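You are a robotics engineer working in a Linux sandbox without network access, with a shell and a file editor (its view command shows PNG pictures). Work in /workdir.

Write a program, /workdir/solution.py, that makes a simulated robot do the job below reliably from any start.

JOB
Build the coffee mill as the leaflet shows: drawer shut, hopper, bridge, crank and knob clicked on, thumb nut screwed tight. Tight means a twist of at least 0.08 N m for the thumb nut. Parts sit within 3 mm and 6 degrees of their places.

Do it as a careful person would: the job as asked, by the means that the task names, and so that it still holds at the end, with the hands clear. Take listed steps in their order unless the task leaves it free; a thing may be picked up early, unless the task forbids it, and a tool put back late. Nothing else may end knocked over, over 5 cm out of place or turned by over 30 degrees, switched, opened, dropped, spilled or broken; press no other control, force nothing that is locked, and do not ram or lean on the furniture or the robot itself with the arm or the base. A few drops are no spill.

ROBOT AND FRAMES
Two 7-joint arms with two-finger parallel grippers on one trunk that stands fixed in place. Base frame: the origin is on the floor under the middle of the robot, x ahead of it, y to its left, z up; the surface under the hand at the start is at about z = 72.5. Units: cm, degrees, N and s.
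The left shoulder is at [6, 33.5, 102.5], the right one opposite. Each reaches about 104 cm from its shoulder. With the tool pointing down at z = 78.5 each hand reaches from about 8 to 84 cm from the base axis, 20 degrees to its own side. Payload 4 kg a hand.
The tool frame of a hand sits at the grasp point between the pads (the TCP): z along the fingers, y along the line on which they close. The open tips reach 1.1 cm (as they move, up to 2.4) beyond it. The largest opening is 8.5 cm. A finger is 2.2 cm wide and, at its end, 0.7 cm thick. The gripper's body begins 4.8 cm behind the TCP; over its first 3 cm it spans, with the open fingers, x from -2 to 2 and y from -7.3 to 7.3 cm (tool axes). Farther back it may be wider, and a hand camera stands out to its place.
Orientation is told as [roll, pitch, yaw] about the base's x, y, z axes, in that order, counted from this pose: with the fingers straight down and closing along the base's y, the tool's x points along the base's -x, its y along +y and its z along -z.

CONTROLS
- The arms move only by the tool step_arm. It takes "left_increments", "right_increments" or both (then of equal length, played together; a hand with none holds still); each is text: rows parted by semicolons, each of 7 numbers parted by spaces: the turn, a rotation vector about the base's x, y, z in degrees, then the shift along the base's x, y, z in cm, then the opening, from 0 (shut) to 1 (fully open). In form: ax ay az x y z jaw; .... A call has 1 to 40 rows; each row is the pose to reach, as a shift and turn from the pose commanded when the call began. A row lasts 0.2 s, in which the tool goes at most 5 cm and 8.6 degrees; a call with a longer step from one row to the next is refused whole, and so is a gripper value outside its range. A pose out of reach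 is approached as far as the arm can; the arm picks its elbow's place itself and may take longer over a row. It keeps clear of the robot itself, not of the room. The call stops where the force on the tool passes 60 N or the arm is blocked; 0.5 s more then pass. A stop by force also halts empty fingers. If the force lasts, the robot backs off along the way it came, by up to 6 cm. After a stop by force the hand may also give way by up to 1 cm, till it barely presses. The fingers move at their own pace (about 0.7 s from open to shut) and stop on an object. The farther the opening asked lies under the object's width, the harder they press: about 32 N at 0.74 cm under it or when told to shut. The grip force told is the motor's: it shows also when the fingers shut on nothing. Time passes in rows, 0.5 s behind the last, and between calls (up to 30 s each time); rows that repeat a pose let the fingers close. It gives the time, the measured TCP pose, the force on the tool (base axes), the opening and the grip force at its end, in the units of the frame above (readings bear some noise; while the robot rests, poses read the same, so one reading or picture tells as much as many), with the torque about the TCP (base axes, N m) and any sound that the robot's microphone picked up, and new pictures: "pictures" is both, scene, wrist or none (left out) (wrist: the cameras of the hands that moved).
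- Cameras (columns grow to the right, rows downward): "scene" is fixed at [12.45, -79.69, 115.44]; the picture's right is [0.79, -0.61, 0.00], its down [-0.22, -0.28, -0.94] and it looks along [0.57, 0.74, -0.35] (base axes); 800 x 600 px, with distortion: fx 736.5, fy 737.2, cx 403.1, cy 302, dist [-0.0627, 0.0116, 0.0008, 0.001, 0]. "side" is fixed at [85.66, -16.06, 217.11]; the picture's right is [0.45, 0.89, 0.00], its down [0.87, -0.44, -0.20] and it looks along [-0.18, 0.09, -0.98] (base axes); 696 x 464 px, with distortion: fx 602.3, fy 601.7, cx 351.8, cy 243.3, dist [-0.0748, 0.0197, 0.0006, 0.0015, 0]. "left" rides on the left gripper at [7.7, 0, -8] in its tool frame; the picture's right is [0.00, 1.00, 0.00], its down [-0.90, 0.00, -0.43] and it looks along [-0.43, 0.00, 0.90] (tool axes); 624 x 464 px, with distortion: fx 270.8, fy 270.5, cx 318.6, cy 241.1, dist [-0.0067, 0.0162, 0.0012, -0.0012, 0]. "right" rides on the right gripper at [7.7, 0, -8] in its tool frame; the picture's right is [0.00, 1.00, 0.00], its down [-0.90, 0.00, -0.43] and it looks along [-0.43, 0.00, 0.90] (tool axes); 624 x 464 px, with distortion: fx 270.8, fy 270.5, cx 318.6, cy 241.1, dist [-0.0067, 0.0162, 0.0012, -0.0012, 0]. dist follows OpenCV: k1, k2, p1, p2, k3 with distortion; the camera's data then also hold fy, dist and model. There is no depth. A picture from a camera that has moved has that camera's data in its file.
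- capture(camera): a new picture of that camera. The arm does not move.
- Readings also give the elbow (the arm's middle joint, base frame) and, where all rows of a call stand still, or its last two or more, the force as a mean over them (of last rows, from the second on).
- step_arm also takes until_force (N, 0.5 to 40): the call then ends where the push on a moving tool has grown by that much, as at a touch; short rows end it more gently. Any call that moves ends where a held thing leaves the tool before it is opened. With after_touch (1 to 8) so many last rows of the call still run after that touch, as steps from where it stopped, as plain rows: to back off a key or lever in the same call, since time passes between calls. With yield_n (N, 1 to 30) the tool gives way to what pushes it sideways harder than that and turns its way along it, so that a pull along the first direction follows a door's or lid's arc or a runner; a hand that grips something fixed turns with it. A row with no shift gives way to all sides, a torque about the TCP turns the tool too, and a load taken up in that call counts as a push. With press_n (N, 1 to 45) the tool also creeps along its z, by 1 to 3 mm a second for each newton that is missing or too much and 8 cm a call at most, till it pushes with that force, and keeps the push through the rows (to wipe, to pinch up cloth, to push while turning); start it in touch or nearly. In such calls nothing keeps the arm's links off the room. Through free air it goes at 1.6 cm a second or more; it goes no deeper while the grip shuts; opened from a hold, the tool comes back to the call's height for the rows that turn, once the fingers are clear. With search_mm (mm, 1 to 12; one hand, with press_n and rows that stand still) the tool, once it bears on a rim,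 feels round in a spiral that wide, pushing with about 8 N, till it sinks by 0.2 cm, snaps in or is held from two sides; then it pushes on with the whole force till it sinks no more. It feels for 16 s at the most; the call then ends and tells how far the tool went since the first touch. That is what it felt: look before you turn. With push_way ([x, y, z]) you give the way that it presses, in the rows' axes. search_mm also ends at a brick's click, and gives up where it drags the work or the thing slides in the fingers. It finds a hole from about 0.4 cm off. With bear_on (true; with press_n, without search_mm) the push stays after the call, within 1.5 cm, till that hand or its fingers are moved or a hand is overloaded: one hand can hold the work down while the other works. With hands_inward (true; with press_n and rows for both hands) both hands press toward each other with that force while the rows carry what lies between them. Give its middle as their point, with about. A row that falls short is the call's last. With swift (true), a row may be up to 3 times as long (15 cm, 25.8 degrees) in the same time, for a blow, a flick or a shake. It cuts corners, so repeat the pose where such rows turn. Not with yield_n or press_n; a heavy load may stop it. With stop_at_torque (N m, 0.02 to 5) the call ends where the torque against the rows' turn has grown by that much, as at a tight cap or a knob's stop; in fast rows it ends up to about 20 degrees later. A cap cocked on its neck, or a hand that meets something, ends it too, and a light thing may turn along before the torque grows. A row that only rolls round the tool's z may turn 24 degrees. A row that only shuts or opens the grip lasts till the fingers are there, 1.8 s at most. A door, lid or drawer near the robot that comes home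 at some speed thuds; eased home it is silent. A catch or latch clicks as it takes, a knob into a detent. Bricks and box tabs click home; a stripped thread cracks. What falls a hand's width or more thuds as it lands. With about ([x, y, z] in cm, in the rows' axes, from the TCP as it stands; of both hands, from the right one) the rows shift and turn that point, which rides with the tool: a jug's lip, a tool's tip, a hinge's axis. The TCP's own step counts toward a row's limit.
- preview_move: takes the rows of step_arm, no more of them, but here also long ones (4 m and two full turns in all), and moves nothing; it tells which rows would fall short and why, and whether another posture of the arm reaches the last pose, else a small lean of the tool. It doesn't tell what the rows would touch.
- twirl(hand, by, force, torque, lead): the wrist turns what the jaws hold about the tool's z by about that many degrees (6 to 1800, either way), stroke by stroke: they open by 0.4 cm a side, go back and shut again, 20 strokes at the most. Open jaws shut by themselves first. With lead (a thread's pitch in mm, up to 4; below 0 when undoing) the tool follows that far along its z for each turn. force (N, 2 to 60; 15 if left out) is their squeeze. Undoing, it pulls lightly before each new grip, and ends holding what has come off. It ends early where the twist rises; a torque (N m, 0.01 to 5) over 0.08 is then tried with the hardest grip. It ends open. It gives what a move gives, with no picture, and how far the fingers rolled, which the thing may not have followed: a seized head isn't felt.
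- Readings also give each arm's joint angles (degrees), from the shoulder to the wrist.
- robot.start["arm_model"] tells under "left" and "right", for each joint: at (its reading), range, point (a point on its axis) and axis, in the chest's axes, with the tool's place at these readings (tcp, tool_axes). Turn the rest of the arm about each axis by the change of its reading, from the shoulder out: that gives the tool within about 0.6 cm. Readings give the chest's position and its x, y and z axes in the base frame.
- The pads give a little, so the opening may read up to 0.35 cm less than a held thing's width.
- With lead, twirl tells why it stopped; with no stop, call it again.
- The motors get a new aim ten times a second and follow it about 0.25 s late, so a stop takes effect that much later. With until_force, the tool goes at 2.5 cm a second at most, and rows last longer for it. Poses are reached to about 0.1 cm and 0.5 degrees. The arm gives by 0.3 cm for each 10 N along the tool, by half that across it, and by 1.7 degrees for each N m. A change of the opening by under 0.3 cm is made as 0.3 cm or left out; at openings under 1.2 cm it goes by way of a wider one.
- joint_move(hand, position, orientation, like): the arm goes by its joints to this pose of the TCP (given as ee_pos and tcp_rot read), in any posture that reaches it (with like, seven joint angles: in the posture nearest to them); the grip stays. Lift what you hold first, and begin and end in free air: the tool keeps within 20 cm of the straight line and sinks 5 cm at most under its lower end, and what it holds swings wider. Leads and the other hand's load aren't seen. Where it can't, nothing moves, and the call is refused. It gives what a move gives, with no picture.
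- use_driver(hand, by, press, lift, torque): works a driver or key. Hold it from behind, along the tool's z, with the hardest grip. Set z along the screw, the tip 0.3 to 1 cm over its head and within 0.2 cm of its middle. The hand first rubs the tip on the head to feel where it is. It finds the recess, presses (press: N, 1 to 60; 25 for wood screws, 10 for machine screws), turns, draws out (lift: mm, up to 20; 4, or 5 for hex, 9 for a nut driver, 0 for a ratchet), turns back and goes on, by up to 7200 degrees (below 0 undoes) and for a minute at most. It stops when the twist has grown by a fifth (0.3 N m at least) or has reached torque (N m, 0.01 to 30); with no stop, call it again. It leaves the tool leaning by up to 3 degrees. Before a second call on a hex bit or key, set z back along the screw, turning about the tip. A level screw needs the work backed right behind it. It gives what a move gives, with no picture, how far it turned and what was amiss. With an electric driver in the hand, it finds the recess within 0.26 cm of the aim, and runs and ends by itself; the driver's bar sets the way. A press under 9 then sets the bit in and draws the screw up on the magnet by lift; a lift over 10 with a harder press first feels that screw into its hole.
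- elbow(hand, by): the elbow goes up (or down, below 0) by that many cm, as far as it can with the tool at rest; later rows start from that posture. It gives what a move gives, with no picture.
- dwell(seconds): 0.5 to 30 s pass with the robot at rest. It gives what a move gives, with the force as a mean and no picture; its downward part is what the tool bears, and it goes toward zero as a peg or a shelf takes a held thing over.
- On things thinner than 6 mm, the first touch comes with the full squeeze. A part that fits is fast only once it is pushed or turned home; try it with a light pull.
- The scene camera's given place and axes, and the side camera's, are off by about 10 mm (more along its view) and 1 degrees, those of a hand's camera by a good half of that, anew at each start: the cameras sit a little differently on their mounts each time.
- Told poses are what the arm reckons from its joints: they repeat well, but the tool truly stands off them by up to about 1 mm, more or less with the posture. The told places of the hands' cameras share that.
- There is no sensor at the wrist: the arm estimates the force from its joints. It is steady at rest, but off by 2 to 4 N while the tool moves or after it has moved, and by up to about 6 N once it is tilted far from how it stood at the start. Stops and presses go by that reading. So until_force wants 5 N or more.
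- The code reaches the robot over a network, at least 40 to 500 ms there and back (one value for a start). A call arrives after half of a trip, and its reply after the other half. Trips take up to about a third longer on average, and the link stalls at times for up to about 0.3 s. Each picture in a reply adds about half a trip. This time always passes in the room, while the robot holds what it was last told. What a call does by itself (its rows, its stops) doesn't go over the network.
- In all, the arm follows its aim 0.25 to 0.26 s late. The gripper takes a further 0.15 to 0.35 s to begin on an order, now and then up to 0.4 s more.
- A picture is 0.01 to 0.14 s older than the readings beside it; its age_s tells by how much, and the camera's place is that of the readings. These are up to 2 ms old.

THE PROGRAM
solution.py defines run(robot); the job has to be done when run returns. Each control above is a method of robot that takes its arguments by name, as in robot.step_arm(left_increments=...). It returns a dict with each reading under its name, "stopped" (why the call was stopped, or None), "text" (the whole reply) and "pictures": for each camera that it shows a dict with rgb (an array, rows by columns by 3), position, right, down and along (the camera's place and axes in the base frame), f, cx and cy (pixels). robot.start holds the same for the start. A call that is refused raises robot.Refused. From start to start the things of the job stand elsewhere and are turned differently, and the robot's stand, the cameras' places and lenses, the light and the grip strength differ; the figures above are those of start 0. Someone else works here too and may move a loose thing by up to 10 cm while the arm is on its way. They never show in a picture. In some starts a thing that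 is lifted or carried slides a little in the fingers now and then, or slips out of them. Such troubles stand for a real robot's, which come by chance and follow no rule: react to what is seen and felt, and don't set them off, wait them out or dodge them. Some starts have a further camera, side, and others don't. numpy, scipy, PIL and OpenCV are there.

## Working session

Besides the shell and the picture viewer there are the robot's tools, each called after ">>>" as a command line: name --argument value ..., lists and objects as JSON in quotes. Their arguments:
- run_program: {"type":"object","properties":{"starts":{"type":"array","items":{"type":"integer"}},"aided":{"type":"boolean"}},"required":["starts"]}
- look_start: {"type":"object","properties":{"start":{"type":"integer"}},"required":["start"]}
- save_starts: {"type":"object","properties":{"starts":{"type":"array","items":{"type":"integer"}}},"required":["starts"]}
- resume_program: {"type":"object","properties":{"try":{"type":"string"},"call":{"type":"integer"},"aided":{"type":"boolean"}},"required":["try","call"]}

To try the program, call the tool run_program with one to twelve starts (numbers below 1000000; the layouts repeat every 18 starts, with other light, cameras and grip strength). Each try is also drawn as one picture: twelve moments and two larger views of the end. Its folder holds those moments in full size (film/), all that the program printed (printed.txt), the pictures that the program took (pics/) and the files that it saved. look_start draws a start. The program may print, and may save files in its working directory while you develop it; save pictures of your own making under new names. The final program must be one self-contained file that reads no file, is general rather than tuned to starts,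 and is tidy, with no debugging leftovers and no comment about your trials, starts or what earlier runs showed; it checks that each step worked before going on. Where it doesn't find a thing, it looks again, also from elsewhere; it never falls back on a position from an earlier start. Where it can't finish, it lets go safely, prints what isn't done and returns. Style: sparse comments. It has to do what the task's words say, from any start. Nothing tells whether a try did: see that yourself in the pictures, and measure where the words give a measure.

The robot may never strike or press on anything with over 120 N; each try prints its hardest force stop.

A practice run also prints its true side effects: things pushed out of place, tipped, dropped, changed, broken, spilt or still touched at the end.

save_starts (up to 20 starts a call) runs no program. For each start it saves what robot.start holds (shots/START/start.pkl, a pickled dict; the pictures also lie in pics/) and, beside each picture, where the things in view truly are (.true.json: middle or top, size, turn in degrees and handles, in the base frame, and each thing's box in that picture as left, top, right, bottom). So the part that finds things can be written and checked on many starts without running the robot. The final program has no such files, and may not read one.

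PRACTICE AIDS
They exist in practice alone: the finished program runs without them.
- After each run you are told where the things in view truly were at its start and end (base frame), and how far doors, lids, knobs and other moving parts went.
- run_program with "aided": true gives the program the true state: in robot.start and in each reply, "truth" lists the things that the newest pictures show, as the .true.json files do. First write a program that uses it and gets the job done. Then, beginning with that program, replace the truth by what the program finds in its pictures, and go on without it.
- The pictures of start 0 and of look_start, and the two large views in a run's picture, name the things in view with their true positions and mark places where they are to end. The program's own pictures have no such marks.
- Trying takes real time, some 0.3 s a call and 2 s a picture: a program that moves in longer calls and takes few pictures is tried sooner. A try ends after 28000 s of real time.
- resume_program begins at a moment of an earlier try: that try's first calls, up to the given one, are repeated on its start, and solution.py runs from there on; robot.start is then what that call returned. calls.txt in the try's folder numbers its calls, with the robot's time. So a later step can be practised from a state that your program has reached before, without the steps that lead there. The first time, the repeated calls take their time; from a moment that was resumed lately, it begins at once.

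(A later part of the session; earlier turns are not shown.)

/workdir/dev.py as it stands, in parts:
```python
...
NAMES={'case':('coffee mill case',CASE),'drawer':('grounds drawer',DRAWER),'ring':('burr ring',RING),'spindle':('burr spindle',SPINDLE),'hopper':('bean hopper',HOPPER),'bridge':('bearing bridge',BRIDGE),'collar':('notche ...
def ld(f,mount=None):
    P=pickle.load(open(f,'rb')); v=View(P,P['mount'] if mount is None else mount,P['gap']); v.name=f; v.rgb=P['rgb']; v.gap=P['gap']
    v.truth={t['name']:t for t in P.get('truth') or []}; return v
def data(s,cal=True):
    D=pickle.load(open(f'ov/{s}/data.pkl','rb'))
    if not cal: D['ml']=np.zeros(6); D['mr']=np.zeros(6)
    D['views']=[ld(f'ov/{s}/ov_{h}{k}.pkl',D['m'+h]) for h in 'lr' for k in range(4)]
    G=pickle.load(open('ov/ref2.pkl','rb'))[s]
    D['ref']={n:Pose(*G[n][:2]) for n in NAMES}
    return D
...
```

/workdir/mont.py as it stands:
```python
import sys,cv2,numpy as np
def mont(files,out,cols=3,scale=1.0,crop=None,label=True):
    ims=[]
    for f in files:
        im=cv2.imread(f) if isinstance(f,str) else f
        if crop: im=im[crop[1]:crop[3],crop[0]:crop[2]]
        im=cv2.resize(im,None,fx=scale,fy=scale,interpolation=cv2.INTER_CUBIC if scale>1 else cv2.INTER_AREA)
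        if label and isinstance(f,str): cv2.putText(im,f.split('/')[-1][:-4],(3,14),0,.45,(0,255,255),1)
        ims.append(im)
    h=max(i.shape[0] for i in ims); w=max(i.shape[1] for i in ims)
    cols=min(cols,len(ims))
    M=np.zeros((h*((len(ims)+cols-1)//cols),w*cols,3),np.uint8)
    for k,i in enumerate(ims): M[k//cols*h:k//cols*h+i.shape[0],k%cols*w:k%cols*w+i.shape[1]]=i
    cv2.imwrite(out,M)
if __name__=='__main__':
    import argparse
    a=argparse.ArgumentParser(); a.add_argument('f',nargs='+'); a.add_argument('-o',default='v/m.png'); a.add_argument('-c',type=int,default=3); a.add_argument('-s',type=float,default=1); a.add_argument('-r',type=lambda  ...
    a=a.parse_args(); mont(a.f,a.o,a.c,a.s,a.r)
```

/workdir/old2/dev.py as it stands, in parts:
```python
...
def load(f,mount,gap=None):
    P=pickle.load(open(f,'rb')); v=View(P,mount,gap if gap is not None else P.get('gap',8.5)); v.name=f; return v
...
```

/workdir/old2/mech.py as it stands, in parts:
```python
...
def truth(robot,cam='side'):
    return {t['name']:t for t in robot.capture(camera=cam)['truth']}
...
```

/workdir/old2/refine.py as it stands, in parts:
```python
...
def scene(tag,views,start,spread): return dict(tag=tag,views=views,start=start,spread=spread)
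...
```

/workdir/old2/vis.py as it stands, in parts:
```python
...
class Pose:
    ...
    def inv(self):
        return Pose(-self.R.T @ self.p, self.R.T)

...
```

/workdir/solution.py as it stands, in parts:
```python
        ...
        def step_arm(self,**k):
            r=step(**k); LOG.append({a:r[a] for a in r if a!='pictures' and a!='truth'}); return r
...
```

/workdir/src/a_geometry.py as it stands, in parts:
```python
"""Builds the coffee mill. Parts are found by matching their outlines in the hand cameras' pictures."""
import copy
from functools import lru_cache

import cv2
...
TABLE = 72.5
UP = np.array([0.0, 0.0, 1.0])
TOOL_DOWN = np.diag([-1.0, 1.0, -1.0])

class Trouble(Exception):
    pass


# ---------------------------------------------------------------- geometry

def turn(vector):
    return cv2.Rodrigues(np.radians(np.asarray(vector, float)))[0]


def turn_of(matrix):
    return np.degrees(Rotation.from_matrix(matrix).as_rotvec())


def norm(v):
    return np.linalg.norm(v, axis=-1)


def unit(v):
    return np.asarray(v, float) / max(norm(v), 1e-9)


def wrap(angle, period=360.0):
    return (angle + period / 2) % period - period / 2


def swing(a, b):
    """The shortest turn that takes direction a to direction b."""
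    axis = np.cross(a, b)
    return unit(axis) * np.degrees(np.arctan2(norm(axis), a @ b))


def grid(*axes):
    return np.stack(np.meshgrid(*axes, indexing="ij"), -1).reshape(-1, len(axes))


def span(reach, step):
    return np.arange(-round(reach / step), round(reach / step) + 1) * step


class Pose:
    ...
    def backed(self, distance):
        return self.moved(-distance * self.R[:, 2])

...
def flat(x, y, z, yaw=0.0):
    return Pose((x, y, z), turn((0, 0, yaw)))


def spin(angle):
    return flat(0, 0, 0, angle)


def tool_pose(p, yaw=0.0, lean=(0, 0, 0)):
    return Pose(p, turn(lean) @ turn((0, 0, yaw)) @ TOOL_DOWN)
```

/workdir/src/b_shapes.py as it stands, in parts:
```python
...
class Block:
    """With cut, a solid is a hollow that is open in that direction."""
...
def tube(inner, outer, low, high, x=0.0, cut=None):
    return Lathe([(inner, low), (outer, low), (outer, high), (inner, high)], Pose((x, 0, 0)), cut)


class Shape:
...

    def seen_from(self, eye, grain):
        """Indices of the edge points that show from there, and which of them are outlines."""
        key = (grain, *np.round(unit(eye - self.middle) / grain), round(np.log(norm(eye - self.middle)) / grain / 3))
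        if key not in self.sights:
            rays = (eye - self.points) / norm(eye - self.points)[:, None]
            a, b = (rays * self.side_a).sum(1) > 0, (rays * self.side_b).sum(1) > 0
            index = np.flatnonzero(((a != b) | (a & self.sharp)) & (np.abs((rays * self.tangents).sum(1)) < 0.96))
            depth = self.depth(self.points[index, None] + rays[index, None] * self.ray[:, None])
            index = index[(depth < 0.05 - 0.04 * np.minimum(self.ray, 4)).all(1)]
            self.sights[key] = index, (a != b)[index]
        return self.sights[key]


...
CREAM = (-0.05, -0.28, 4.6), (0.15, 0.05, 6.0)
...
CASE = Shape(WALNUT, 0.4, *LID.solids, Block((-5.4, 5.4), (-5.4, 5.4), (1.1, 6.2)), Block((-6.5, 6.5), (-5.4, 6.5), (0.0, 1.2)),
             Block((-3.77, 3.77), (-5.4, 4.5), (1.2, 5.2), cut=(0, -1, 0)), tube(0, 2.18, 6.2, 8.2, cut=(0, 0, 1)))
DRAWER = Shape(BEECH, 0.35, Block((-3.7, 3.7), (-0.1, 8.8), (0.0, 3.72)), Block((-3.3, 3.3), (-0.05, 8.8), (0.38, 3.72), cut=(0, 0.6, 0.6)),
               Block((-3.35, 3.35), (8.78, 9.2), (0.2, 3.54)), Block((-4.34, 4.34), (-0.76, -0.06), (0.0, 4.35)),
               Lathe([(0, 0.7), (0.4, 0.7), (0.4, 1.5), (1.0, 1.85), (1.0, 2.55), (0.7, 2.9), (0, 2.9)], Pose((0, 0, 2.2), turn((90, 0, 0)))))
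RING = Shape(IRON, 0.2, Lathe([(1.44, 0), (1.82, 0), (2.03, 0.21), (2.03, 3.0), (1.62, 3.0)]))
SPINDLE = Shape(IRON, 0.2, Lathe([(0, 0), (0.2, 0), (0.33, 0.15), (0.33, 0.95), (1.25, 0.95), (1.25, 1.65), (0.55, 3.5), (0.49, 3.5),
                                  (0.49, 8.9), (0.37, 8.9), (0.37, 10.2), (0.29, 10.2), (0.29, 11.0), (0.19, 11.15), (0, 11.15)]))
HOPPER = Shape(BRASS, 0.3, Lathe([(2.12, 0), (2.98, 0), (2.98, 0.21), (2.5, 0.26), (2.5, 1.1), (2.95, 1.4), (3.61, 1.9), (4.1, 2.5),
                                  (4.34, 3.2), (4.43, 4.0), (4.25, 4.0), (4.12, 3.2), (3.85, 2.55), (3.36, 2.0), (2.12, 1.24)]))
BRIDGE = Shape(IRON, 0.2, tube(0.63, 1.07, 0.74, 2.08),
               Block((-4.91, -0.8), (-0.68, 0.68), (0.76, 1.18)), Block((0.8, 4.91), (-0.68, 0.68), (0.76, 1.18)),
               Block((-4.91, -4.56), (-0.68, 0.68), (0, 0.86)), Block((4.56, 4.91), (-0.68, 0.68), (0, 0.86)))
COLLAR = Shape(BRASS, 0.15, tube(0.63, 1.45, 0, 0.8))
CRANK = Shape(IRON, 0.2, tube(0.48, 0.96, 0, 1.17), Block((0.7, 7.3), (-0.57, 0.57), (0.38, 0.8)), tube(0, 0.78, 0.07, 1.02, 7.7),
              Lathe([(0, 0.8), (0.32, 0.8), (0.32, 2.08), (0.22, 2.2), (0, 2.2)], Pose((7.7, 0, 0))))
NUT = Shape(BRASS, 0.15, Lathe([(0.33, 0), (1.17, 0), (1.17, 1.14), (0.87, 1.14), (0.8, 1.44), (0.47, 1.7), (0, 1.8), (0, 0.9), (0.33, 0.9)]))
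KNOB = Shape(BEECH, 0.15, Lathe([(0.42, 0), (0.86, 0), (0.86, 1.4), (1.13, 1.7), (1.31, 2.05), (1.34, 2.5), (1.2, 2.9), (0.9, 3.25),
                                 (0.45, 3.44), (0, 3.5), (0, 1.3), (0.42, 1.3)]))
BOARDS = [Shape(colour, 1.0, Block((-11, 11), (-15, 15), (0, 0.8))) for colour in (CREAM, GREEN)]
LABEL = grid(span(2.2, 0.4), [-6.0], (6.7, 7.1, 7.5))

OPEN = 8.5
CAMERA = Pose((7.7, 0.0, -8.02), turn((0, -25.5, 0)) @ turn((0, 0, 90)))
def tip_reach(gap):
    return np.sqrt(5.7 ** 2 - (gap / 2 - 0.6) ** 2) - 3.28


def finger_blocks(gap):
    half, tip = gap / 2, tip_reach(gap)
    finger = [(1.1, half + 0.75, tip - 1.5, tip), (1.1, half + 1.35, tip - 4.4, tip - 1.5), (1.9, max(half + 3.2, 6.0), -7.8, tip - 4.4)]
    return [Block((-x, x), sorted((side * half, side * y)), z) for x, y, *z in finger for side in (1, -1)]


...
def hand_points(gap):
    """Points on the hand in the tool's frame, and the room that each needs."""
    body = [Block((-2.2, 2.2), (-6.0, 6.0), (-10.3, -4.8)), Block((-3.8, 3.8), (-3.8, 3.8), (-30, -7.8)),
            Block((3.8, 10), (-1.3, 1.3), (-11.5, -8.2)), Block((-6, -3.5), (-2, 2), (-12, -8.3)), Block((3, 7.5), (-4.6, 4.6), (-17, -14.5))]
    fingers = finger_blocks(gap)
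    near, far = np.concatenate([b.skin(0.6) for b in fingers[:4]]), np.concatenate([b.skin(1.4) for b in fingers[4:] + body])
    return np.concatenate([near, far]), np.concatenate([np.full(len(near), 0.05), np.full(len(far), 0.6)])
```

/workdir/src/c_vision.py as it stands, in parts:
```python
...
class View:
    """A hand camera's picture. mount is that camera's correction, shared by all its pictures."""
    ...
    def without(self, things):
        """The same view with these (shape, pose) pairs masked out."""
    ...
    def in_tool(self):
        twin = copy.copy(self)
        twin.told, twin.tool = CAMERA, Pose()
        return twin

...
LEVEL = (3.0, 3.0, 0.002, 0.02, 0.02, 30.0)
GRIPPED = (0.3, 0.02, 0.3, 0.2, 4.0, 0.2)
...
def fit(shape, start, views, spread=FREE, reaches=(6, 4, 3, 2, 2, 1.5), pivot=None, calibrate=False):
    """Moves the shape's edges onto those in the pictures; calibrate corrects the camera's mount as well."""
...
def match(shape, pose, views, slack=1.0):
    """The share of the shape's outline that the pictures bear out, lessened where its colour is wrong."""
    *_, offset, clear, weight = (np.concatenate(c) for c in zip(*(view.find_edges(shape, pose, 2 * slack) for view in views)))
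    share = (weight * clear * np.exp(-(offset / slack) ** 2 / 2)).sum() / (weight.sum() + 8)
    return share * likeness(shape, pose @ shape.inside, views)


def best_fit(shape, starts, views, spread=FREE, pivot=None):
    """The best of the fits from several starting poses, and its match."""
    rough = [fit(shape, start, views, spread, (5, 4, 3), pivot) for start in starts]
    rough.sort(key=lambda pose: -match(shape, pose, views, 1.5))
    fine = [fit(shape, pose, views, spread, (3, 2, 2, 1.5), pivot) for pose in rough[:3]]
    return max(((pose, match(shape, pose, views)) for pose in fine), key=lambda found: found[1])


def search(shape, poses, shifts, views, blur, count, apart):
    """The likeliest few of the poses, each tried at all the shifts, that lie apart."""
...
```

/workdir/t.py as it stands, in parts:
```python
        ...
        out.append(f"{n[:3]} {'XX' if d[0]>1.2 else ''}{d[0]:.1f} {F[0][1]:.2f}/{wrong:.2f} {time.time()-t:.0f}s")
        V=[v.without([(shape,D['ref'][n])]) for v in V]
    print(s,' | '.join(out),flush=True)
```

```bash
cd /workdir && sed -i 's|        V=\[v.without|        if d[0]>1.2: out.append(str([(p.p.round().tolist(),round(float(m),2)) for p,m in F]))\n        V=[v.without|' t.py && export OMP_NUM_THREADS=1; python t.py 37 38 40 41 42 43 44 45 > v/a.txt & python t.py 46 47 48 49 50 51 52 53 > v/b.txt; wait; cat v/a.txt v/b.txt | sed 's/ [0-9]*s |/|/g'
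```

```text
37 cas 0.2 0.40/0.33| hop 0.2 0.41/0.23| dra 0.0 0.48/0.31| spi 0.1 0.55/0.29| rin 0.0 0.52/0.31| bri 0.1 0.44/0.27| cra 0.1 0.45/0.26| col 0.1 0.54/0.32| nut 0.1 0.48/0.22| kno 0.0 0.37/0.00 3s
38 cas 0.1 0.45/0.27| hop 0.0 0.57/0.20| dra 0.0 0.49/0.33| spi 0.0 0.59/0.25| rin 0.0 0.68/0.21| bri 0.0 0.56/0.34| cra 0.0 0.56/0.40| col 0.0 0.69/0.38| nut 0.0 0.64/0.31| kno XX53.4 0.47/0.47| [([74.0, 28.0, 74.0], 0.47), ([74.0, 27.0, 74.0], 0.47), ([72.0, -25.0, 74.0], 0.43), ([72.0, 28.0, 73.0], 0.38), ([71.0, -29.0, 74.0], 0.38), ([72.0, -28.0, 74.0], 0.35), ([73.0, 25.0, 74.0], 0.34), ([73.0, -27.0, 74.0], 0.27)]
40 cas 0.8 0.35/0.31| hop 0.1 0.42/0.14| dra 0.1 0.48/0.39| spi 0.0 0.64/0.29| rin 0.0 0.70/0.31| bri 0.0 0.59/0.29| cra 0.0 0.67/0.24| col 0.0 0.66/0.36| nut 0.1 0.63/0.17| kno XX42.8 0.52/0.52| [([65.0, 9.0, 74.0], 0.52), ([60.0, 26.0, 73.0], 0.45), ([35.0, -20.0, 73.0], 0.41), ([64.0, 12.0, 73.0], 0.31), ([62.0, 8.0, 73.0], 0.31), ([64.0, 11.0, 74.0], 0.28), ([75.0, -24.0, 74.0], 0.25), ([63.0, 12.0, 73.0], 0.17)]
41 cas 0.9 0.49/0.32| hop 0.4 0.36/0.27| dra 0.3 0.45/0.28| spi 0.0 0.53/0.29| rin 0.3 0.54/0.21| bri 0.0 0.47/0.28| cra 0.0 0.60/0.32| col 0.0 0.65/0.40| nut 0.0 0.54/0.35| kno 0.0 0.62/0.38 3s
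42 cas 0.5 0.32/0.23| hop 0.0 0.40/0.28| dra 0.0 0.57/0.49| spi 0.2 0.62/0.35| rin 0.3 0.45/0.28| bri 0.0 0.52/0.44| cra 0.0 0.69/0.58| col 0.0 0.79/0.39| nut 0.0 0.76/0.29| kno 0.0 0.52/0.51 3s
43 cas 0.4 0.30/0.26| hop 0.4 0.38/0.25| dra 0.2 0.38/0.30| spi 0.0 0.51/0.30| rin 0.0 0.67/0.43| bri 0.0 0.44/0.28| cra 0.1 0.56/0.17| col 0.1 0.58/0.32| nut 0.1 0.49/0.24| kno 0.0 0.46/0.24 3s
44 cas XX1.5 0.42/0.32| [([54.0, -2.0, 72.0], 0.42), ([25.0, -38.0, 73.0], 0.32), ([27.0, -32.0, 73.0], 0.26), ([86.0, -44.0, 72.0], 0.25), ([82.0, 35.0, 73.0], 0.21), ([80.0, 35.0, 73.0], 0.2), ([73.0, 32.0, 73.0], 0.19), ([81.0, -0.0, 72.0], 0.11)] | hop 0.2 0.37/0.16| dra 0.0 0.62/0.46| spi 0.0 0.64/0.31| rin 0.0 0.72/0.36| bri 0.0 0.64/0.38| cra 0.0 0.67/0.42| col 0.0 0.79/0.41| nut 0.1 0.59/0.16| kno 0.3 0.31/0.19 3s
45 cas 1.2 0.39/0.31| hop 0.0 0.66/0.18| dra 0.0 0.54/0.30| spi 0.0 0.62/0.25| rin 0.2 0.42/0.32| bri 0.0 0.52/0.38| cra 0.0 0.68/0.53| col 0.0 0.77/0.38| nut 0.0 0.75/0.22| kno 0.1 0.51/0.50 3s
46 cas 0.2 0.49/0.31| hop 0.0 0.66/0.18| dra 0.0 0.42/0.30| spi 0.0 0.69/0.31| rin 0.0 0.73/0.34| bri 0.0 0.62/0.30| cra 0.0 0.57/0.36| col 0.0 0.66/0.34| nut 0.2 0.45/0.21| kno XX55.1 0.54/0.54| [([63.0, 11.0, 74.0], 0.54), ([63.0, 12.0, 73.0], 0.49), ([64.0, 22.0, 73.0], 0.42), ([60.0, 12.0, 74.0], 0.41), ([63.0, 10.0, 73.0], 0.41), ([66.0, 23.0, 73.0], 0.35), ([60.0, 10.0, 74.0], 0.33), ([82.0, -20.0, 74.0], 0.26)]
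47 cas 0.1 0.31/0.25| hop 0.0 0.62/0.22| dra 0.0 0.58/0.33| spi 0.0 0.57/0.26| rin 0.0 0.76/0.27| bri 0.0 0.61/0.30| cra 0.1 0.62/0.30| col 0.0 0.72/0.34| nut 0.0 0.64/0.31| kno 0.0 0.49/0.48 3s
48 cas 0.4 0.51/0.39| hop 0.0 0.52/0.26| dra 0.0 0.54/0.32| spi 0.0 0.55/0.22| rin 0.0 0.72/0.27| bri 0.0 0.56/0.29| cra 0.0 0.59/0.25| col 0.0 0.50/0.34| nut 0.0 0.50/0.31| kno 0.0 0.50/0.36 3s
49 cas 0.4 0.33/0.23| hop 0.0 0.58/0.22| dra 0.1 0.46/0.35| spi 0.0 0.47/0.30| rin 0.3 0.60/0.27| bri 0.0 0.42/0.36| cra 0.0 0.73/0.32| col 0.1 0.38/0.32| nut 0.0 0.55/0.26| kno 0.0 0.46/0.43 3s
50 cas 0.7 0.41/0.28| hop 0.2 0.47/0.22| dra 0.0 0.45/0.42| spi 0.1 0.42/0.24| rin 0.0 0.60/0.28| bri 0.0 0.46/0.31| cra 0.0 0.58/0.33| col 0.0 0.73/0.33| nut 0.1 0.45/0.21| kno 0.0 0.52/0.23 3s
51 cas XX1.2 0.43/0.23| [([73.0, 17.0, 73.0], 0.43), ([73.0, 17.0, 73.0], 0.41), ([85.0, 24.0, 72.0], 0.23), ([39.0, -33.0, 72.0], 0.21), ([34.0, -28.0, 73.0], 0.19), ([34.0, -58.0, 73.0], 0.17), ([34.0, -46.0, 72.0], 0.14), ([35.0, -41.0, 72.0], 0.12)] | hop 0.3 0.33/0.20| dra 0.0 0.58/0.39| spi 0.0 0.59/0.23| rin 0.0 0.69/0.16| bri 0.1 0.53/0.31| cra 0.1 0.60/0.34| col 0.1 0.44/0.35| nut 0.2 0.52/0.24| kno 0.0 0.44/0.26 3s
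52 cas 0.3 0.47/0.22| hop 0.0 0.56/0.19| dra 0.0 0.55/0.37| spi 0.0 0.66/0.24| rin 0.0 0.71/0.35| bri 0.0 0.66/0.28| cra 0.0 0.61/0.33| col 0.0 0.75/0.31| nut 0.2 0.42/0.31| kno 0.0 0.53/0.44 3s
53 cas 0.8 0.38/0.32| hop 0.2 0.45/0.22| dra 0.0 0.47/0.37| spi 0.0 0.54/0.31| rin 0.2 0.33/0.17| bri 0.0 0.51/0.39| cra 0.0 0.67/0.29| col 0.1 0.38/0.36| nut 0.0 0.59/0.32| kno 0.1 0.47/0.45 3s
```

```bash
cd /workdir && cat > t.py <<'EOF'
from dev import *
M={}
for h in 'lr':
  for zs in (1,0.003):
    m=np.zeros(6); V=[ld(f'runs/017_start11/cal_{h}{k}.pkl',m) for k in range(5)]
    t=V[0].truth['coffee mill case']
    p=fit(LID,flat(*t['centre'][:2],72.5,t['yaw']),V,(3,3,zs,.002,.002,10),(20,14,10,6,4,3,2,2,1.5,1.5),calibrate=True)
    print(h,zs,m,p.p,round(p.yaw,2),round(match(LID,p,V),3)); M[h]=m
for run,n,h,z,gap,yaws in (('017','ring','l',1.9,4.12,[0]),('017','spindle','l',7.15,1.0,[0]),('019','bridge','l',.55,2.08,[0]),('019','collar','r',.1,2.92,[0]),('020','crank','r',.15,1.93,[0,180]),('021','nut','r',.2,2.32,[0])):
    v=ld(f'runs/{run}_start11/{n}_hold.pkl',M[h]).in_tool(); S=NAMES[n][1]
    for y in yaws:
        held=tool_pose((0,0,z+tip_reach(gap)),y).inv()
        out=[]
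        for sp in (GRIPPED,(.3,.02,.3,.02,.02,.02),(.3,.3,.002,.02,.02,.02)):
            p=fit(S,held,[v],sp,pivot=held@(0,0,z+.5)); out.append(f'{p@(0,0,z+.5)-held@(0,0,z+.5)} {turn_of(p.R@held.R.T)[1]:.1f} m={match(S,p,[v]):.2f}')
        print(n,y,*out,sep=' | ')
for s in range(36,54):
    o=[]
    for h in 'lr':
        m=np.zeros(6); V=[ld(f'ov/{s}/cal_{h}{k}.pkl',m) for k in range(5)]
        t=V[0].truth['coffee mill case']
        p=fit(LID,flat(*t['centre'][:2],72.5,t['yaw']),V,(3,3,.003,.002,.002,10),(20,14,10,6,4,3,2,2,1.5,1.5),calibrate=True)
        singles=[fit(LID,p,[v],LEVEL,(3,2,2,1.5)).p-p.p for v in V]
        o.append((p,match(LID,p,V),np.abs(singles).max()))
    print(s,'L-R',o[0][0].p-o[1][0].p,'%.2f'%(o[0][0].yaw-o[1][0].yaw),'match %.2f %.2f'%(o[0][1],o[1][1]),'single max %.2f %.2f'%(o[0][2],o[1][2]))
EOF
python t.py
```

```text
l 1 [-0.36 -0.27  0.62  0.5   0.4  -0.28] [63.32 -2.77 72.53] 44.07 0.684
l 0.003 [-0.35 -0.28  0.65  0.52  0.38 -0.25] [63.33 -2.78 72.5 ] 44.03 0.683
r 1 [-0.22  0.2   0.89  0.34  0.23  0.2 ] [63.28 -2.7  72.48] 44.1 0.727
r 0.003 [-0.22  0.2   0.87  0.32  0.23  0.19] [63.28 -2.7  72.5 ] 44.09 0.727
ring | 0 | [-0.06 -0.    0.14] 2.2 m=0.45 | [-0.02 -0.    0.15] -0.0 m=0.45 | [0.08 0.01 0.  ] 0.0 m=0.40
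spindle | 0 | [-0.05  0.    0.07] 0.2 m=0.44 | [-0.02  0.    0.03] 0.0 m=0.44 | [0.03 0.   0.  ] -0.0 m=0.43
bridge | 0 | [ 0.02 -0.02 -0.01] 0.6 m=0.58 | [ 0.   -0.02  0.06] -0.0 m=0.57 | [ 0.07 -0.03  0.  ] 0.0 m=0.56
collar | 0 | [ 0.02  0.01 -0.06] 1.1 m=0.61 | [-0.01  0.01 -0.01] 0.0 m=0.60 | [-0.02  0.01 -0.  ] 0.0 m=0.60
crank | 0 | [ 0.1   0.03 -0.09] 1.1 m=0.70 | [-0.07  0.06  0.12] 0.0 m=0.56 | [0.03 0.07 0.  ] 0.0 m=0.52
crank | 180 | [ 0.03  0.01 -0.02] 0.7 m=0.13 | [ 0.03  0.01 -0.01] 0.0 m=0.12 | [ 0.    0.14 -0.  ] 0.0 m=0.15
nut | 0 | [-0.06  0.01  0.14] 0.1 m=0.53 | [-0.06  0.01  0.14] 0.0 m=0.53 | [0.05 0.03 0.  ] 0.0 m=0.50
36 L-R [ 0.08  0.14 -0.  ] -0.04 match 0.79 0.78 single max 0.02 0.03
37 L-R [0.01 0.19 0.  ] -1.16 match 0.78 0.75 single max 0.04 0.03
38 L-R [-0.08  0.02  0.  ] -0.10 match 0.60 0.69 single max 0.12 0.03
39 L-R [ 0.11 -0.01  0.  ] -0.43 match 0.56 0.69 single max 0.01 0.02
40 L-R [ 0.01 -0.15 -0.  ] 0.03 match 0.76 0.75 single max 0.06 0.03
41 L-R [-0.2  -0.11  0.  ] 0.43 match 0.75 0.72 single max 0.04 0.02
42 L-R [ 0.03 -0.14 -0.  ] -0.51 match 0.75 0.81 single max 0.04 0.01
43 L-R [-0.12 -0.05 -0.  ] 0.18 match 0.72 0.76 single max 0.04 0.04
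44 L-R [-0.15 -0.18  0.  ] -0.09 match 0.76 0.77 single max 0.07 0.01
45 L-R [ 0.22 -0.18  0.  ] -0.05 match 0.76 0.80 single max 0.02 0.04
46 L-R [-0.18 -0.13  0.  ] -0.01 match 0.73 0.76 single max 0.04 0.03
47 L-R [-0.05 -0.09  0.  ] 0.34 match 0.73 0.66 single max 0.03 0.04
48 L-R [-0.16 -0.11  0.  ] -0.76 match 0.64 0.75 single max 0.07 0.04
49 L-R [ 0.06 -0.03  0.  ] -0.51 match 0.73 0.66 single max 0.02 0.02
50 L-R [-0.2   0.02  0.  ] -0.29 match 0.71 0.70 single max 0.02 0.02
51 L-R [-0.98 -0.19  0.  ] -0.33 match 0.76 0.56 single max 0.04 0.03
52 L-R [-0.14  0.03  0.  ] -0.00 match 0.67 0.71 single max 0.10 0.08
53 L-R [-0.1   0.16  0.  ] 0.10 match 0.66 0.72 single max 0.02 0.03
```

```bash
cd /workdir && python - <<'EOF'
p='src/b_shapes.py'; s=open(p).read()
s=s.replace('''    def seen_from(self, eye, grain):''','''    def piece(self, axis, low, high):
        """The same shape with only the edges between these bounds."""
        twin, keep = copy.copy(self), (self.points[:, axis] > low) & (self.points[:, axis] < high)
        for name in ("points", "tangents", "side_a", "side_b", "sharp"):
            setattr(twin, name, getattr(self, name)[keep])
        twin.sights = {}
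        return twin

    def seen_from(self, eye, grain):''')
s=s.replace('''LABEL = grid(''','''SOCKET = Shape(CREAM, 0.3, tube(0.4, 1.5, -0.2, 0.8))
SHAFT, TIP = SPINDLE.piece(2, 3.6, 12), SPINDLE.piece(2, 9.05, 12)
LABEL = grid(''')
s=s.replace('''    finger = [(1.1, half + 0.75, tip - 1.5, tip), (1.1, half + 1.35, tip - 4.4, tip - 1.5), (1.9, max(half + 3.2, 6.0), -7.8, tip - 4.4)]
''','''    finger = [(1.1, half + 0.75, tip - 1.5, tip), (1.1, half + 1.35, tip - 4.4, tip - 1.5), (1.5, half + 2.3, tip - 6.0, tip - 4.4),
              (1.9, max(half + 3.2, 5.0), -7.8, tip - 6.0)]
''')
s=s.replace('''    body = [Block((-2.2, 2.2), (-6.0, 6.0), (-10.3, -4.8)),''','''    body = [Block((-2.2, 2.2), (-6.4, 6.4), (-10.3, -4.8)),''')
s=s.replace("np.full(len(far), 0.6)","np.full(len(far), 0.4)")
open(p,'w').write(s)
p='src/a_geometry.py'; s=open(p).read()
s=s.replace("import copy\n","import copy\nfrom dataclasses import dataclass\n")
open(p,'w').write(s)
EOF
cat > src/d_scene.py <<'EOF'
from c_vision import *


# ---------------------------------------------------------------- the things on the table

@dataclass(eq=False)
class Thing:
    shape: Shape
    pose: Pose = None
    period: float = 180                # of its symmetry about z; 0 where it is round
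    rests: tuple = ((0, 0, 0),)        # turns that give the ways it can lie, the usual one first

    @property
    def middle(self):
        return self.pose @ self.shape.middle

    def spins(self, step):
        return np.arange(0, 360, self.period or step)

    def attitudes(self, rests, step):
        """The thing lying on z = 0 with its middle over the origin, in each of these ways, turned in steps."""
        for rest in rests:
            R = turn(rest)
            lying = Pose(-R @ self.shape.middle * (1, 1, 0) - UP * (self.shape.points @ R[2]).min(), R)
            for angle in np.arange(0, max(self.period, 1) if abs(R[2, 2]) > 0.99 else 360, step):
                yield spin(angle) @ lying


@dataclass(eq=False)
class Part(Thing):
    name: str = ""
    side: int = 0                      # the half of the table that is searched first
    hold: tuple = None                 # the point between the pads, which close along its y
    width: float = 0.0
    depths: tuple = (0.5, 0.3)         # how far the finger tips may reach past that point
    pitches: tuple = (0,)
    roll: float = 0.0
    spread: float = 1.8                # how much wider the fingers open
    seat: tuple = (0, 0, 0)            # its place, in the case's frame
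    way: tuple = (0, 0, 1)             # the direction that it comes from
    entry: float = 0.0                 # how far from its seat it is free of the mill
    slack: float = 0.3                 # how far from its seat it may be let go
    snap: tuple = None                 # the gap and the height of the finger tips that press it home

    def grips(self):
        """Tool poses in the part's frame, each with its cost."""
        for angle in np.arange(0, 360 if self.hold[1] and not self.period else 360, self.period or 15):
            for flip in (0, 180) if self.period == 360 or norm(self.hold[:2]) else (0,):
                for pitch in self.pitches:
                    for depth in self.depths:
                        R = turn((self.roll, 0, 0)) @ turn((0, 0, flip)) @ turn((0, pitch, 0)) @ TOOL_DOWN
                        cost = abs(pitch - self.pitches[0]) / 15 + 3 * (self.depths[0] - depth) + (pitch < 0) * abs(pitch) / 40
                        yield cost, spin(angle) @ Pose(self.hold, R).backed(tip_reach(self.width) - depth)


def make_parts():
    sideways, upturned, any_pitch = (0, 90, 0), (180, 0, 0), (0, 15, -15, 30, -30, 45, -45, 60, -60)
    return [
        Part(CASE, name="case", period=90, hold=(0, -4.05, 7.3), width=4.0, depths=(0.8,), spread=2.2),
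        Part(DRAWER, name="drawer", side=1, period=360, hold=(0, 1.6, 2.0), width=7.4, depths=(0.8,), pitches=(0, 15, -15), spread=1.1,
             seat=(0, -5.36, 1.2), way=(0, -1, 0), entry=9.4, slack=4.7),
        Part(RING, name="ring", side=1, period=0, rests=((0, 0, 0), sideways, upturned), hold=(0, 0, 2.6), width=4.06, depths=(0.5, 0.2),
             pitches=any_pitch, seat=(0, 0, 6.2), entry=2.0, slack=0.7),
        Part(SPINDLE, name="spindle", side=1, period=0, rests=((0, 0, 0), (0, 96, 0)), hold=(0, 0, 8.0), width=0.98, depths=(1.0, 0.4, 0.1),
             pitches=(0, 15, -15, 30, -30, 75, 90), seat=(0, 0, 5.4), entry=3.8, slack=0.3),
        Part(HOPPER, name="hopper", side=-1, period=0, rests=((0, 0, 0), upturned, (0, 66, 0)), hold=(0, -4.2, 3.6), width=0.4, depths=(0.8,),
             pitches=(0, 15, -15, 30, -30), roll=5.5, seat=(0, 0, 8.2), entry=8.4, slack=0.45, snap=(7.9, 4.0)),
        Part(BRIDGE, name="bridge", side=1, period=180, rests=((0, 0, 0), (90, 0, 0), upturned), hold=(0, 0, 1.4), width=2.14, depths=(0.85, 0.5),
             pitches=any_pitch[:5], seat=(0, 0, 11.45), entry=5.1, slack=0.45, snap=(1.5, 2.08)),
        Part(COLLAR, name="collar", side=-1, period=0, rests=((0, 0, 0), sideways), hold=(0, 0, 0.5), width=2.9, depths=(0.3, 0.1, -0.1, -0.3),
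             pitches=any_pitch, seat=(0, 0, 13.55), entry=3.0, slack=0.4),
        Part(CRANK, name="crank", side=-1, period=360, rests=((0, 0, 0), (90, 0, 0), (-90, 0, 0), upturned), hold=(0, 0, 0.7), width=1.92,
             depths=(0.5, 0.3, 0.1, -0.1), pitches=any_pitch[:5], seat=(0, 0, 14.35), entry=2.2, slack=0.45, snap=(1.1, 1.17)),
        Part(NUT, name="nut", side=-1, period=0, rests=((0, 0, 0), sideways, (0, 140, 0)), hold=(0, 0, 0.7), width=2.34, depths=(0.5, 0.3, 0.1, -0.1),
             pitches=any_pitch, seat=(0, 0, 15.6), entry=1.0, slack=0.85),
        Part(KNOB, name="knob", side=-1, period=0, rests=((0, 78, 0), (0, 0, 0)), hold=(0, 0, 2.3), width=2.68, depths=(0.9, 0.6, 0.3),
             pitches=(80, 65, 95, 50, 110, 0), seat=(7.7, 0, 15.4), entry=1.2, slack=0.45, snap=(0.0, 3.5)),
    ]


class Scene:
    def __init__(self, parts):
        self.boards = [Thing(shape) for shape in BOARDS]
        self.socket = Thing(SOCKET)
        self.things = self.boards + [self.socket] + parts

    def known(self, skip=()):
        return [thing for thing in self.things if thing.pose and thing not in skip]

    def room(self, points, skip=()):
        """How far each point is from the nearest thing, up to a few cm."""
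        room = points[:, 2] - TABLE
        for thing in self.known(skip):
            local = thing.pose.inv() @ points
            near = (np.abs(local - thing.shape.middle) < thing.shape.high - thing.shape.middle + 8).all(1)
            if near.any():
                room[near] = np.minimum(room[near], -thing.shape.depth(local[near]) - (0 if thing in self.boards else 0.1))
        return room

    def ground(self, point):
        on_board = any(b.pose and b.shape.depth(b.pose.inv() @ (point[0], point[1], b.middle[2])) > 0 for b in self.boards)
        return TABLE + 0.8 * on_board

    def exposure(self, points):
        """How deep the points dip into the unsurveyed room behind and beside the known things."""
        corners = np.concatenate([t.pose @ t.shape.points[::5] for t in self.known()])
        behind = points[:, 0] - corners[:, 0].max() - 2
        beside = np.abs(points[:, 1] - np.clip(points[:, 1], corners[:, 1].min(), corners[:, 1].max())) - 6
        return max(0, (TABLE + np.maximum(np.clip(2 * behind, 0, 26), np.clip(3 * beside, 0, 10)) - points[:, 2]).max())

    def open_views(self, views, point, skip):
        """The views without the things that stand between the camera and the point."""
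        things = self.known([*skip, *self.boards])
        return [view.without([(t.shape, t.pose) for t in things if norm(t.middle - view.told.p) < norm(point - view.told.p) + 1])
                for view in views]

    def detect(self, thing, views, tiles, rests, height=TABLE):
        """Where the thing may lie within those 10 cm tiles: poses with their matches, the best first."""
        shape, others = thing.shape, self.known([thing, *self.boards])
        views = [view.without([(t.shape, t.pose) for t in others]) for view in views]
        step = np.clip(90 / shape.radius, 5, 30)
        poses = [flat(x, y, height + 0.4) @ pose for pose in thing.attitudes(rests, step) for x, y in tiles]
        found = []
        for rough in search(shape, poses, grid(np.arange(-4.5, 5), np.arange(-4.5, 5), [0]), views, 4, 8, max(2, 0.6 * shape.radius)):
            turned = [rough.turned((0, 0, a), rough @ shape.middle) for a in span(step / 2, step / 4)]
            for start in search(shape, turned, grid(span(1, 0.25), span(1, 0.25), (-0.4, 0.4)), views, 2, 1, 0):
                pose = fit(shape, start, views, (1, 1, 0.2, 2, 2, 10), (3, 2, 2))
                found.append((pose, match(shape, pose, views)))
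        return sorted(found, key=lambda item: -item[1])

    def refine(self, part, guess, views):
        """The part's pose from close views, and its match; it may lean on a board's edge."""
        shape, middle = part.shape, guess @ part.shape.middle
        turns = span(30, 6) if part.period or 45 < guess.tilt < 170 else [0]
        starts = search(shape, [guess.turned((0, 0, a), middle) for a in turns], grid(span(1.6, 0.2), span(1.6, 0.2), span(0.4, 0.4)), views, 3, 3, 0.7)
        lean = np.degrees(0.8 / shape.radius)
        starts += [start.turned(turn((0, 0, a)) @ (lean, 0, 0), start @ shape.middle) for start in starts[:1] for a in range(0, 360, 60)]
        pose, score = best_fit(shape, starts + [guess], views)
        ground = self.ground(pose.p)
        if pose.tilt < 6 and abs(pose.p[2] - ground) < 0.3:
            level = fit(shape, flat(*pose.p[:2], ground, pose.yaw), views, (1, 1, 0.002, 0.02, 0.02, 10), (3, 2, 1.5))
            if match(shape, level, views) > score - 0.03:
                return level, score
        return pose, score
EOF
cat > src/e_robot.py <<'EOF'
from d_scene import *


# ---------------------------------------------------------------- arms

EASY = np.array([-20.0, 40.0, -45.0, 75.0, 25.0, 75.0, 70.0])


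class Arm:
    def __init__(self, model, chest):
        self.zero = np.array(model["at"])
        self.low, self.high = np.array(model["range"], float).T + np.outer((1, -1), (4, 4, 4, 12, 4, 4, 4))
        self.points, self.axes = chest @ model["point"], np.array(model["axis"]) @ chest.R.T
        self.tool = chest @ Pose(model["tcp"], np.array(model["tool_axes"]).T)
        self.roll_sense = np.sign(self.axes[6] @ self.tool.R[:, 2])

    def forward(self, joints):
        moved, points, axes = Pose(), [], []
        for point, axis, angle in zip(self.points, self.axes, joints - self.zero):
            points.append(moved @ point)
            axes.append(moved.R @ axis)
            R = turn(axis * angle)
            moved = moved @ Pose(point - R @ point, R)
        return moved @ self.tool, np.array(points), np.array(axes)

    def solve(self, target, joints, any_roll=False):
        """The posture that the arm comes to from these joint angles, or None."""
        joints, free = np.array(joints, float), np.ones(7)
        for _ in range(30):
            tool, points, axes = self.forward(joints)
            twist = swing(tool.R[:, 2], target.R[:, 2]) if any_roll else turn_of(target.R @ tool.R.T)
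            miss = np.concatenate([target.p - tool.p, 30 * np.radians(twist)])
            if norm(miss) < 0.3:
                joints[6] = wrap(joints[6] + self.roll_sense * Pose(R=tool.R.T @ target.R).yaw)
                return joints
            slopes = np.hstack([np.cross(axes, tool.p - points), 30 * axes]).T * free
            step = np.degrees(slopes.T @ np.linalg.solve(slopes @ slopes.T + 2 * np.eye(6), miss))
            wanted = joints + step * min(1, 15 / max(np.abs(step).max(), 1e-9))
            joints = np.clip(wanted, self.low, self.high)
            free = np.where(wanted != joints, 0.2, free)
        return None

    def strain(self, *poses):
        """How awkward these poses are for the arm; infinite where one is out of reach."""
        joints, worst = EASY, 0.0
        for pose in poses:
            joints = self.solve(pose, joints, any_roll=True)
            if joints is None or abs(joints[6]) > 160:
                return np.inf
            worst = max(worst, norm(joints - EASY) / 120 + max(0, 30 - joints[3]) / 15 + max(0, abs(joints[5]) - 100) / 15)
        return worst

    def follows(self, poses, joints):
        for pose in poses:
            joints = self.solve(pose, joints)
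            if joints is None:
                return False
        return True


def line(a, b, step, angle=8.0, long_way=False):
    """Poses from a to b; the tool may roll the long way round."""
    tip = swing(a.R[:, 2], b.R[:, 2])
    roll = Pose(R=(turn(tip) @ a.R).T @ b.R).yaw
    roll -= np.copysign(360, roll) * long_way
    count = int(np.ceil(max(norm(b.p - a.p) / step, np.hypot(norm(tip), roll) / angle, 1)))
    return [Pose(a.p + (b.p - a.p) * k, turn(tip * k) @ a.R @ turn((0, 0, roll * k))) for k in np.arange(1, count + 1) / count]


class Hand:
    def __init__(self, robot, name, scene):
        self.robot, self.name, self.scene = robot, name, scene
        self.side = 1 if name == "left" else -1
        self.arm = Arm(robot.start["arm_model"][name], Pose(robot.start["chest position"], np.array(robot.start["chest axes"]).T))
        self.mount, self.offset = np.zeros(6), np.zeros(3)
        self.load = self.held = None
        self.parked, self.snaps = False, 0
        self.read(robot.start)
        self.aim, self.jaw = self.at, self.gap

    def read(self, reply):
        rot = Rotation.from_euler("xyz", reply[self.name + "_tcp_rot"], degrees=True).as_matrix()
        self.at = Pose(np.array(reply[self.name + "_ee_pos"]) + self.offset, rot @ TOOL_DOWN)
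        self.gap = reply[self.name + "_finger_gap"]
        self.joints = np.array(reply[self.name + "_joint angles"])
        self.snaps += any("heard" in text and ("snap" in text or "click" in text) for text in reply.get("text", "").split("\n"))
        return reply

    def play(self, poses, jaw=None, **options):
        """Runs the poses as rows and tells whether they were cut short."""
        self.jaw, self.parked = self.jaw if jaw is None else jaw, False
        opening = np.clip(self.jaw / OPEN, 0, 1)
        rows = "; ".join(" ".join(f"{v:.3f}" for v in (*turn_of(p.R @ self.aim.R.T), *(p.p - self.aim.p), opening)) for p in poses)
        reply = self.read(self.robot.step_arm(**{self.name + "_increments": rows}, **options))
        cut = bool(reply["stopped"]) or "out of reach" in reply["text"] or norm(self.at.p - poses[-1].p) > 0.8
        self.aim = self.at if cut or "press_n" in options else poses[-1]
        if self.load and ("left the tool" in reply["text"] or self.gap < 0.5 * self.load.width):
            part, self.load = self.load, None
            part.pose = self.at @ self.held
            raise Slip(f"the {part.name} slipped out of the fingers")
        return cut

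    def run(self, poses, jaw=None, **options):
        size = 40 if all(norm(turn_of(pose.R @ poses[0].R.T)) < 80 for pose in poses) else 21
        return any(self.play(poses[k:k + size], jaw, **options) for k in range(0, len(poses), size))

    def go(self, target, speed=2.0, jaw=None, **options):
        return self.run(line(self.aim, target, speed, min(8, 5 * speed)), jaw, **options)

    def grip(self, gap):
        self.play([self.aim], gap)

    def room(self, tool, gap=None, skip=()):
        """How much room the hand and its load have to spare at that pose."""
        points, need = hand_points(round(self.gap if gap is None else gap, 1))
        spare = (self.scene.room(tool @ points, [*skip, self.load]) - need).min()
        if self.load:
            spare = min(spare, self.scene.room(tool @ self.held @ self.load.shape.points[::4], [*skip, self.load]).min())
        return spare

    def route(self, target, gap):
        """Rows along the lowest free way to the target, or None."""
        def room(pose):
            return min(self.room(pose, g) for g in {self.gap, gap})

        least = min(1.0, room(self.aim), room(target)) - 0.1
        for rise in (0, 2, 4, 7, 11, 16, 22):
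            for way in (UP, np.array([-0.6, 0, 0.8]))[:1 + (rise > 0)]:
                for first, second in ((1, 0), (0, 1), (1, 1))[:3 if rise else 1]:
                    a, b = self.aim.moved(way * rise * first), target.moved(way * rise * second)
                    for long_way in (False, True):
                        def path(step, angle):
                            return (line(self.aim, a, step) * first * (rise > 0) + line(a, b, step, angle, long_way)
                                    + line(b, target, step) * second)

                        rows = path(2.5 if self.load else 4.5, 8)
                        if self.arm.follows(rows, self.joints):
                            if all(room(pose) > least for pose in path(1.0, 4)):
                                return rows
                            break
        return None

    def travel(self, target, jaw=None):
        rows = self.route(target, self.gap if jaw is None else jaw)
        if rows is None or self.run(rows + rows[-1:], jaw):
            raise Trouble(f"the {self.name} hand found no free way")

    def park(self):
        if not self.parked:
            for way in (UP, (-0.6, 0, 0.8), (-0.9, 0, 0.4)):
                high = self.aim.moved(np.multiply(way, max(0, TABLE + 29 - self.aim.p[2]) / way[2]))
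                if self.arm.follows(line(self.aim, high, 4), self.joints):
                    break
            self.go(high, 4.5)
            self.read(self.robot.joint_move(hand=self.name, position=[36.0, 42.0 * self.side, TABLE + 33], orientation=[0.0, 0.0, 70.0 * self.side],
                                            like=[-55.0, 20.0, -55.0, 100.0, 15.0, 75.0, 110.0]))
            self.aim, self.parked = self.at, True

    def look(self):
        view = View(self.robot.capture(camera=self.name)["pictures"][self.name], self.mount, self.gap)
        self.offset += 0.3 * (view.tool.p - self.at.p)
        self.aim = self.at = view.tool
        return view

    def look_at(self, point, distance, yaw, pitch=0.0):
        """A view of the point, with the tool leaning or farther off where it must; None if there is no such place."""
        outward = np.cross(unit((point - self.arm.points[0]) * (1, 1, 0)), UP)
        for extra, lean, more in sorted(grid((0, 3, 7, 12), (0, 15, 30, 45), (0, 30)), key=lambda o: o[0] / 3 + o[1] / 15 + o[2] / 20):
            R = turn(outward * lean) @ turn((0, 0, self.side * (yaw + more))) @ turn((0, pitch, 0)) @ TOOL_DOWN
            pose = Pose(point - R @ (CAMERA @ (0, 0, distance + extra)), R)
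            if self.room(pose, None if self.load else OPEN) > 1.2 and self.arm.strain(pose) < 2.6:
                rows = self.route(pose, self.gap if self.load else OPEN)
                if rows:
                    self.run(rows + rows[-1:], None if self.load else OPEN)
                    view = self.look()
                    return view.without([(self.load.shape, view.tool @ self.held)]) if self.load else view
        return None

    def survey(self, point, distance, angles=((15, 0), (135, 0))):
        if self.joints[6] < 70:
            angles = angles[::-1]
        views = [view for view in (self.look_at(point, distance, *angle) for angle in angles) if view]
        if not views:
            raise Trouble(f"the {self.name} hand cannot get a view there")
        return views
EOF
python - <<'EOF'
p='/workdir/src/a_geometry.py'; s=open(p).read()
s=s.replace('''class Trouble(Exception):
    pass
''','''class Trouble(Exception):
    pass


class Slip(Trouble):
    pass
''')
open(p,'w').write(s)
EOF
grep -h "heard\|twirl" runs/02[0-3]_start11/printed.txt | cut -c1-420 | head -8; sed -n 1,3p runs/026_start38/calls.txt | cut -c1-200
python - <<'EOF'
import pickle
D=pickle.load(open('/workdir/ov/38/data.pkl','rb'))
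print([l for r in D['log'] for l in r['text'].split('\n') if 'reach' in l][:2]); print(D['start'].keys()); print(D['start']['arm_model']['left']['range'])
EOF
```

```text
bridge 20: t=443.4 at=[60.07 -2.1  89.27] aim=[60.07 -2.1  89.27] gap=1.52 grip=0.4 F=[-3.5 -1.8 19.5] T=[-0.13, 0.03, -0.06] heard: snap
crank 28: t=544.0 at=[60.   -2.04 90.46] aim=[60.   -2.04 90.46] gap=1.08 grip=2.9 F=[-7.2 -4.6 28. ] T=[0.05, 0.23, -0.04] heard: snap
twirl: t=638.4 at=[59.95 -2.18 91.28] aim=[60.02 -2.17 90.89] gap=3.52 grip=0.0 F=[-0.1 -0.7 -0.9] T=[0.25, 0.19, -0.14] fingers rolled: 720.0 | strokes: 5
twirl: t=700.0 at=[60.19 -2.22 91.27] aim=[60.02 -2.17 90.89] gap=3.52 grip=0.0 F=[-0.1 -1.8  0.1] T=[0.26, 0.1, -0.26] fingers rolled: 720.0 | strokes: 6
twirl: t=761.1 at=[60.03 -2.2  91.25] aim=[60.02 -2.17 90.89] gap=3.52 grip=0.0 F=[-1.4 -1.7 -0.2] T=[0.28, 0.09, -0.2] fingers rolled: 720.0 | strokes: 6
twirl: t=678.8 at=[60.06 -2.23 91.32] aim=[60.05 -2.23 91.45] gap=3.52 grip=0.1 F=[ 0.1  0.  -0.7] T=[0.02, 0.04, 0.0] fingers rolled: 720.0 | strokes: 6
twirl: t=739.0 at=[60.1  -2.29 91.18] aim=[60.05 -2.23 91.45] gap=3.52 grip=0.0 F=[ 1.4 -0.8 -0.3] T=[0.35, 0.3, -0.09] fingers rolled: 720.0 | strokes: 6
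twirl: t=809.6 at=[60.09 -2.32 91.02] aim=[60.05 -2.23 91.45] gap=3.52 grip=0.0 F=[ 1.2 -0.5  0.8] T=[0.13, 0.08, -0.09] fingers rolled: 703.0 | strokes: 7 | stopped: the twist at the wrist rose to the torque asked for
1 2.8 s step_arm
2 5.0 s step_arm
3 6.4 s step_arm
['right hand out of reach, approached as far as the arm can: row 3 (row 3: joint 4 at its end (1 is at the shoulder); short by 0.9 cm and 3.0 degrees)', 'right hand out of reach, approached as far as the arm can: row 2 (row 2: joint 4 at its end (1 is at the shoulder); short by 0.7 cm and 8.0 degrees)']
dict_keys(['stopped', 'text', 't', 'left_ee_pos', 'left_tcp_rot', 'left_wrist_force', 'left_ft_torque', 'left_finger_gap', 'left_grip_force', 'left_joint angles', 'left_elbow', 'right_ee_pos', 'right_tcp_rot', 'right_wrist_force', 'right_ft_torque', 'right_finger_gap', 'right_grip_force', 'right_joint angles', 'right_elbow', 'chest position', 'chest axes', 'truth', 'arm_model'])
[[-175.0, 175.0], [-126.0, 126.0], [-175.0, 175.0], [2.0, 145.0], [-175.0, 175.0], [-117.0, 117.0], [-175.0, 175.0]]
```

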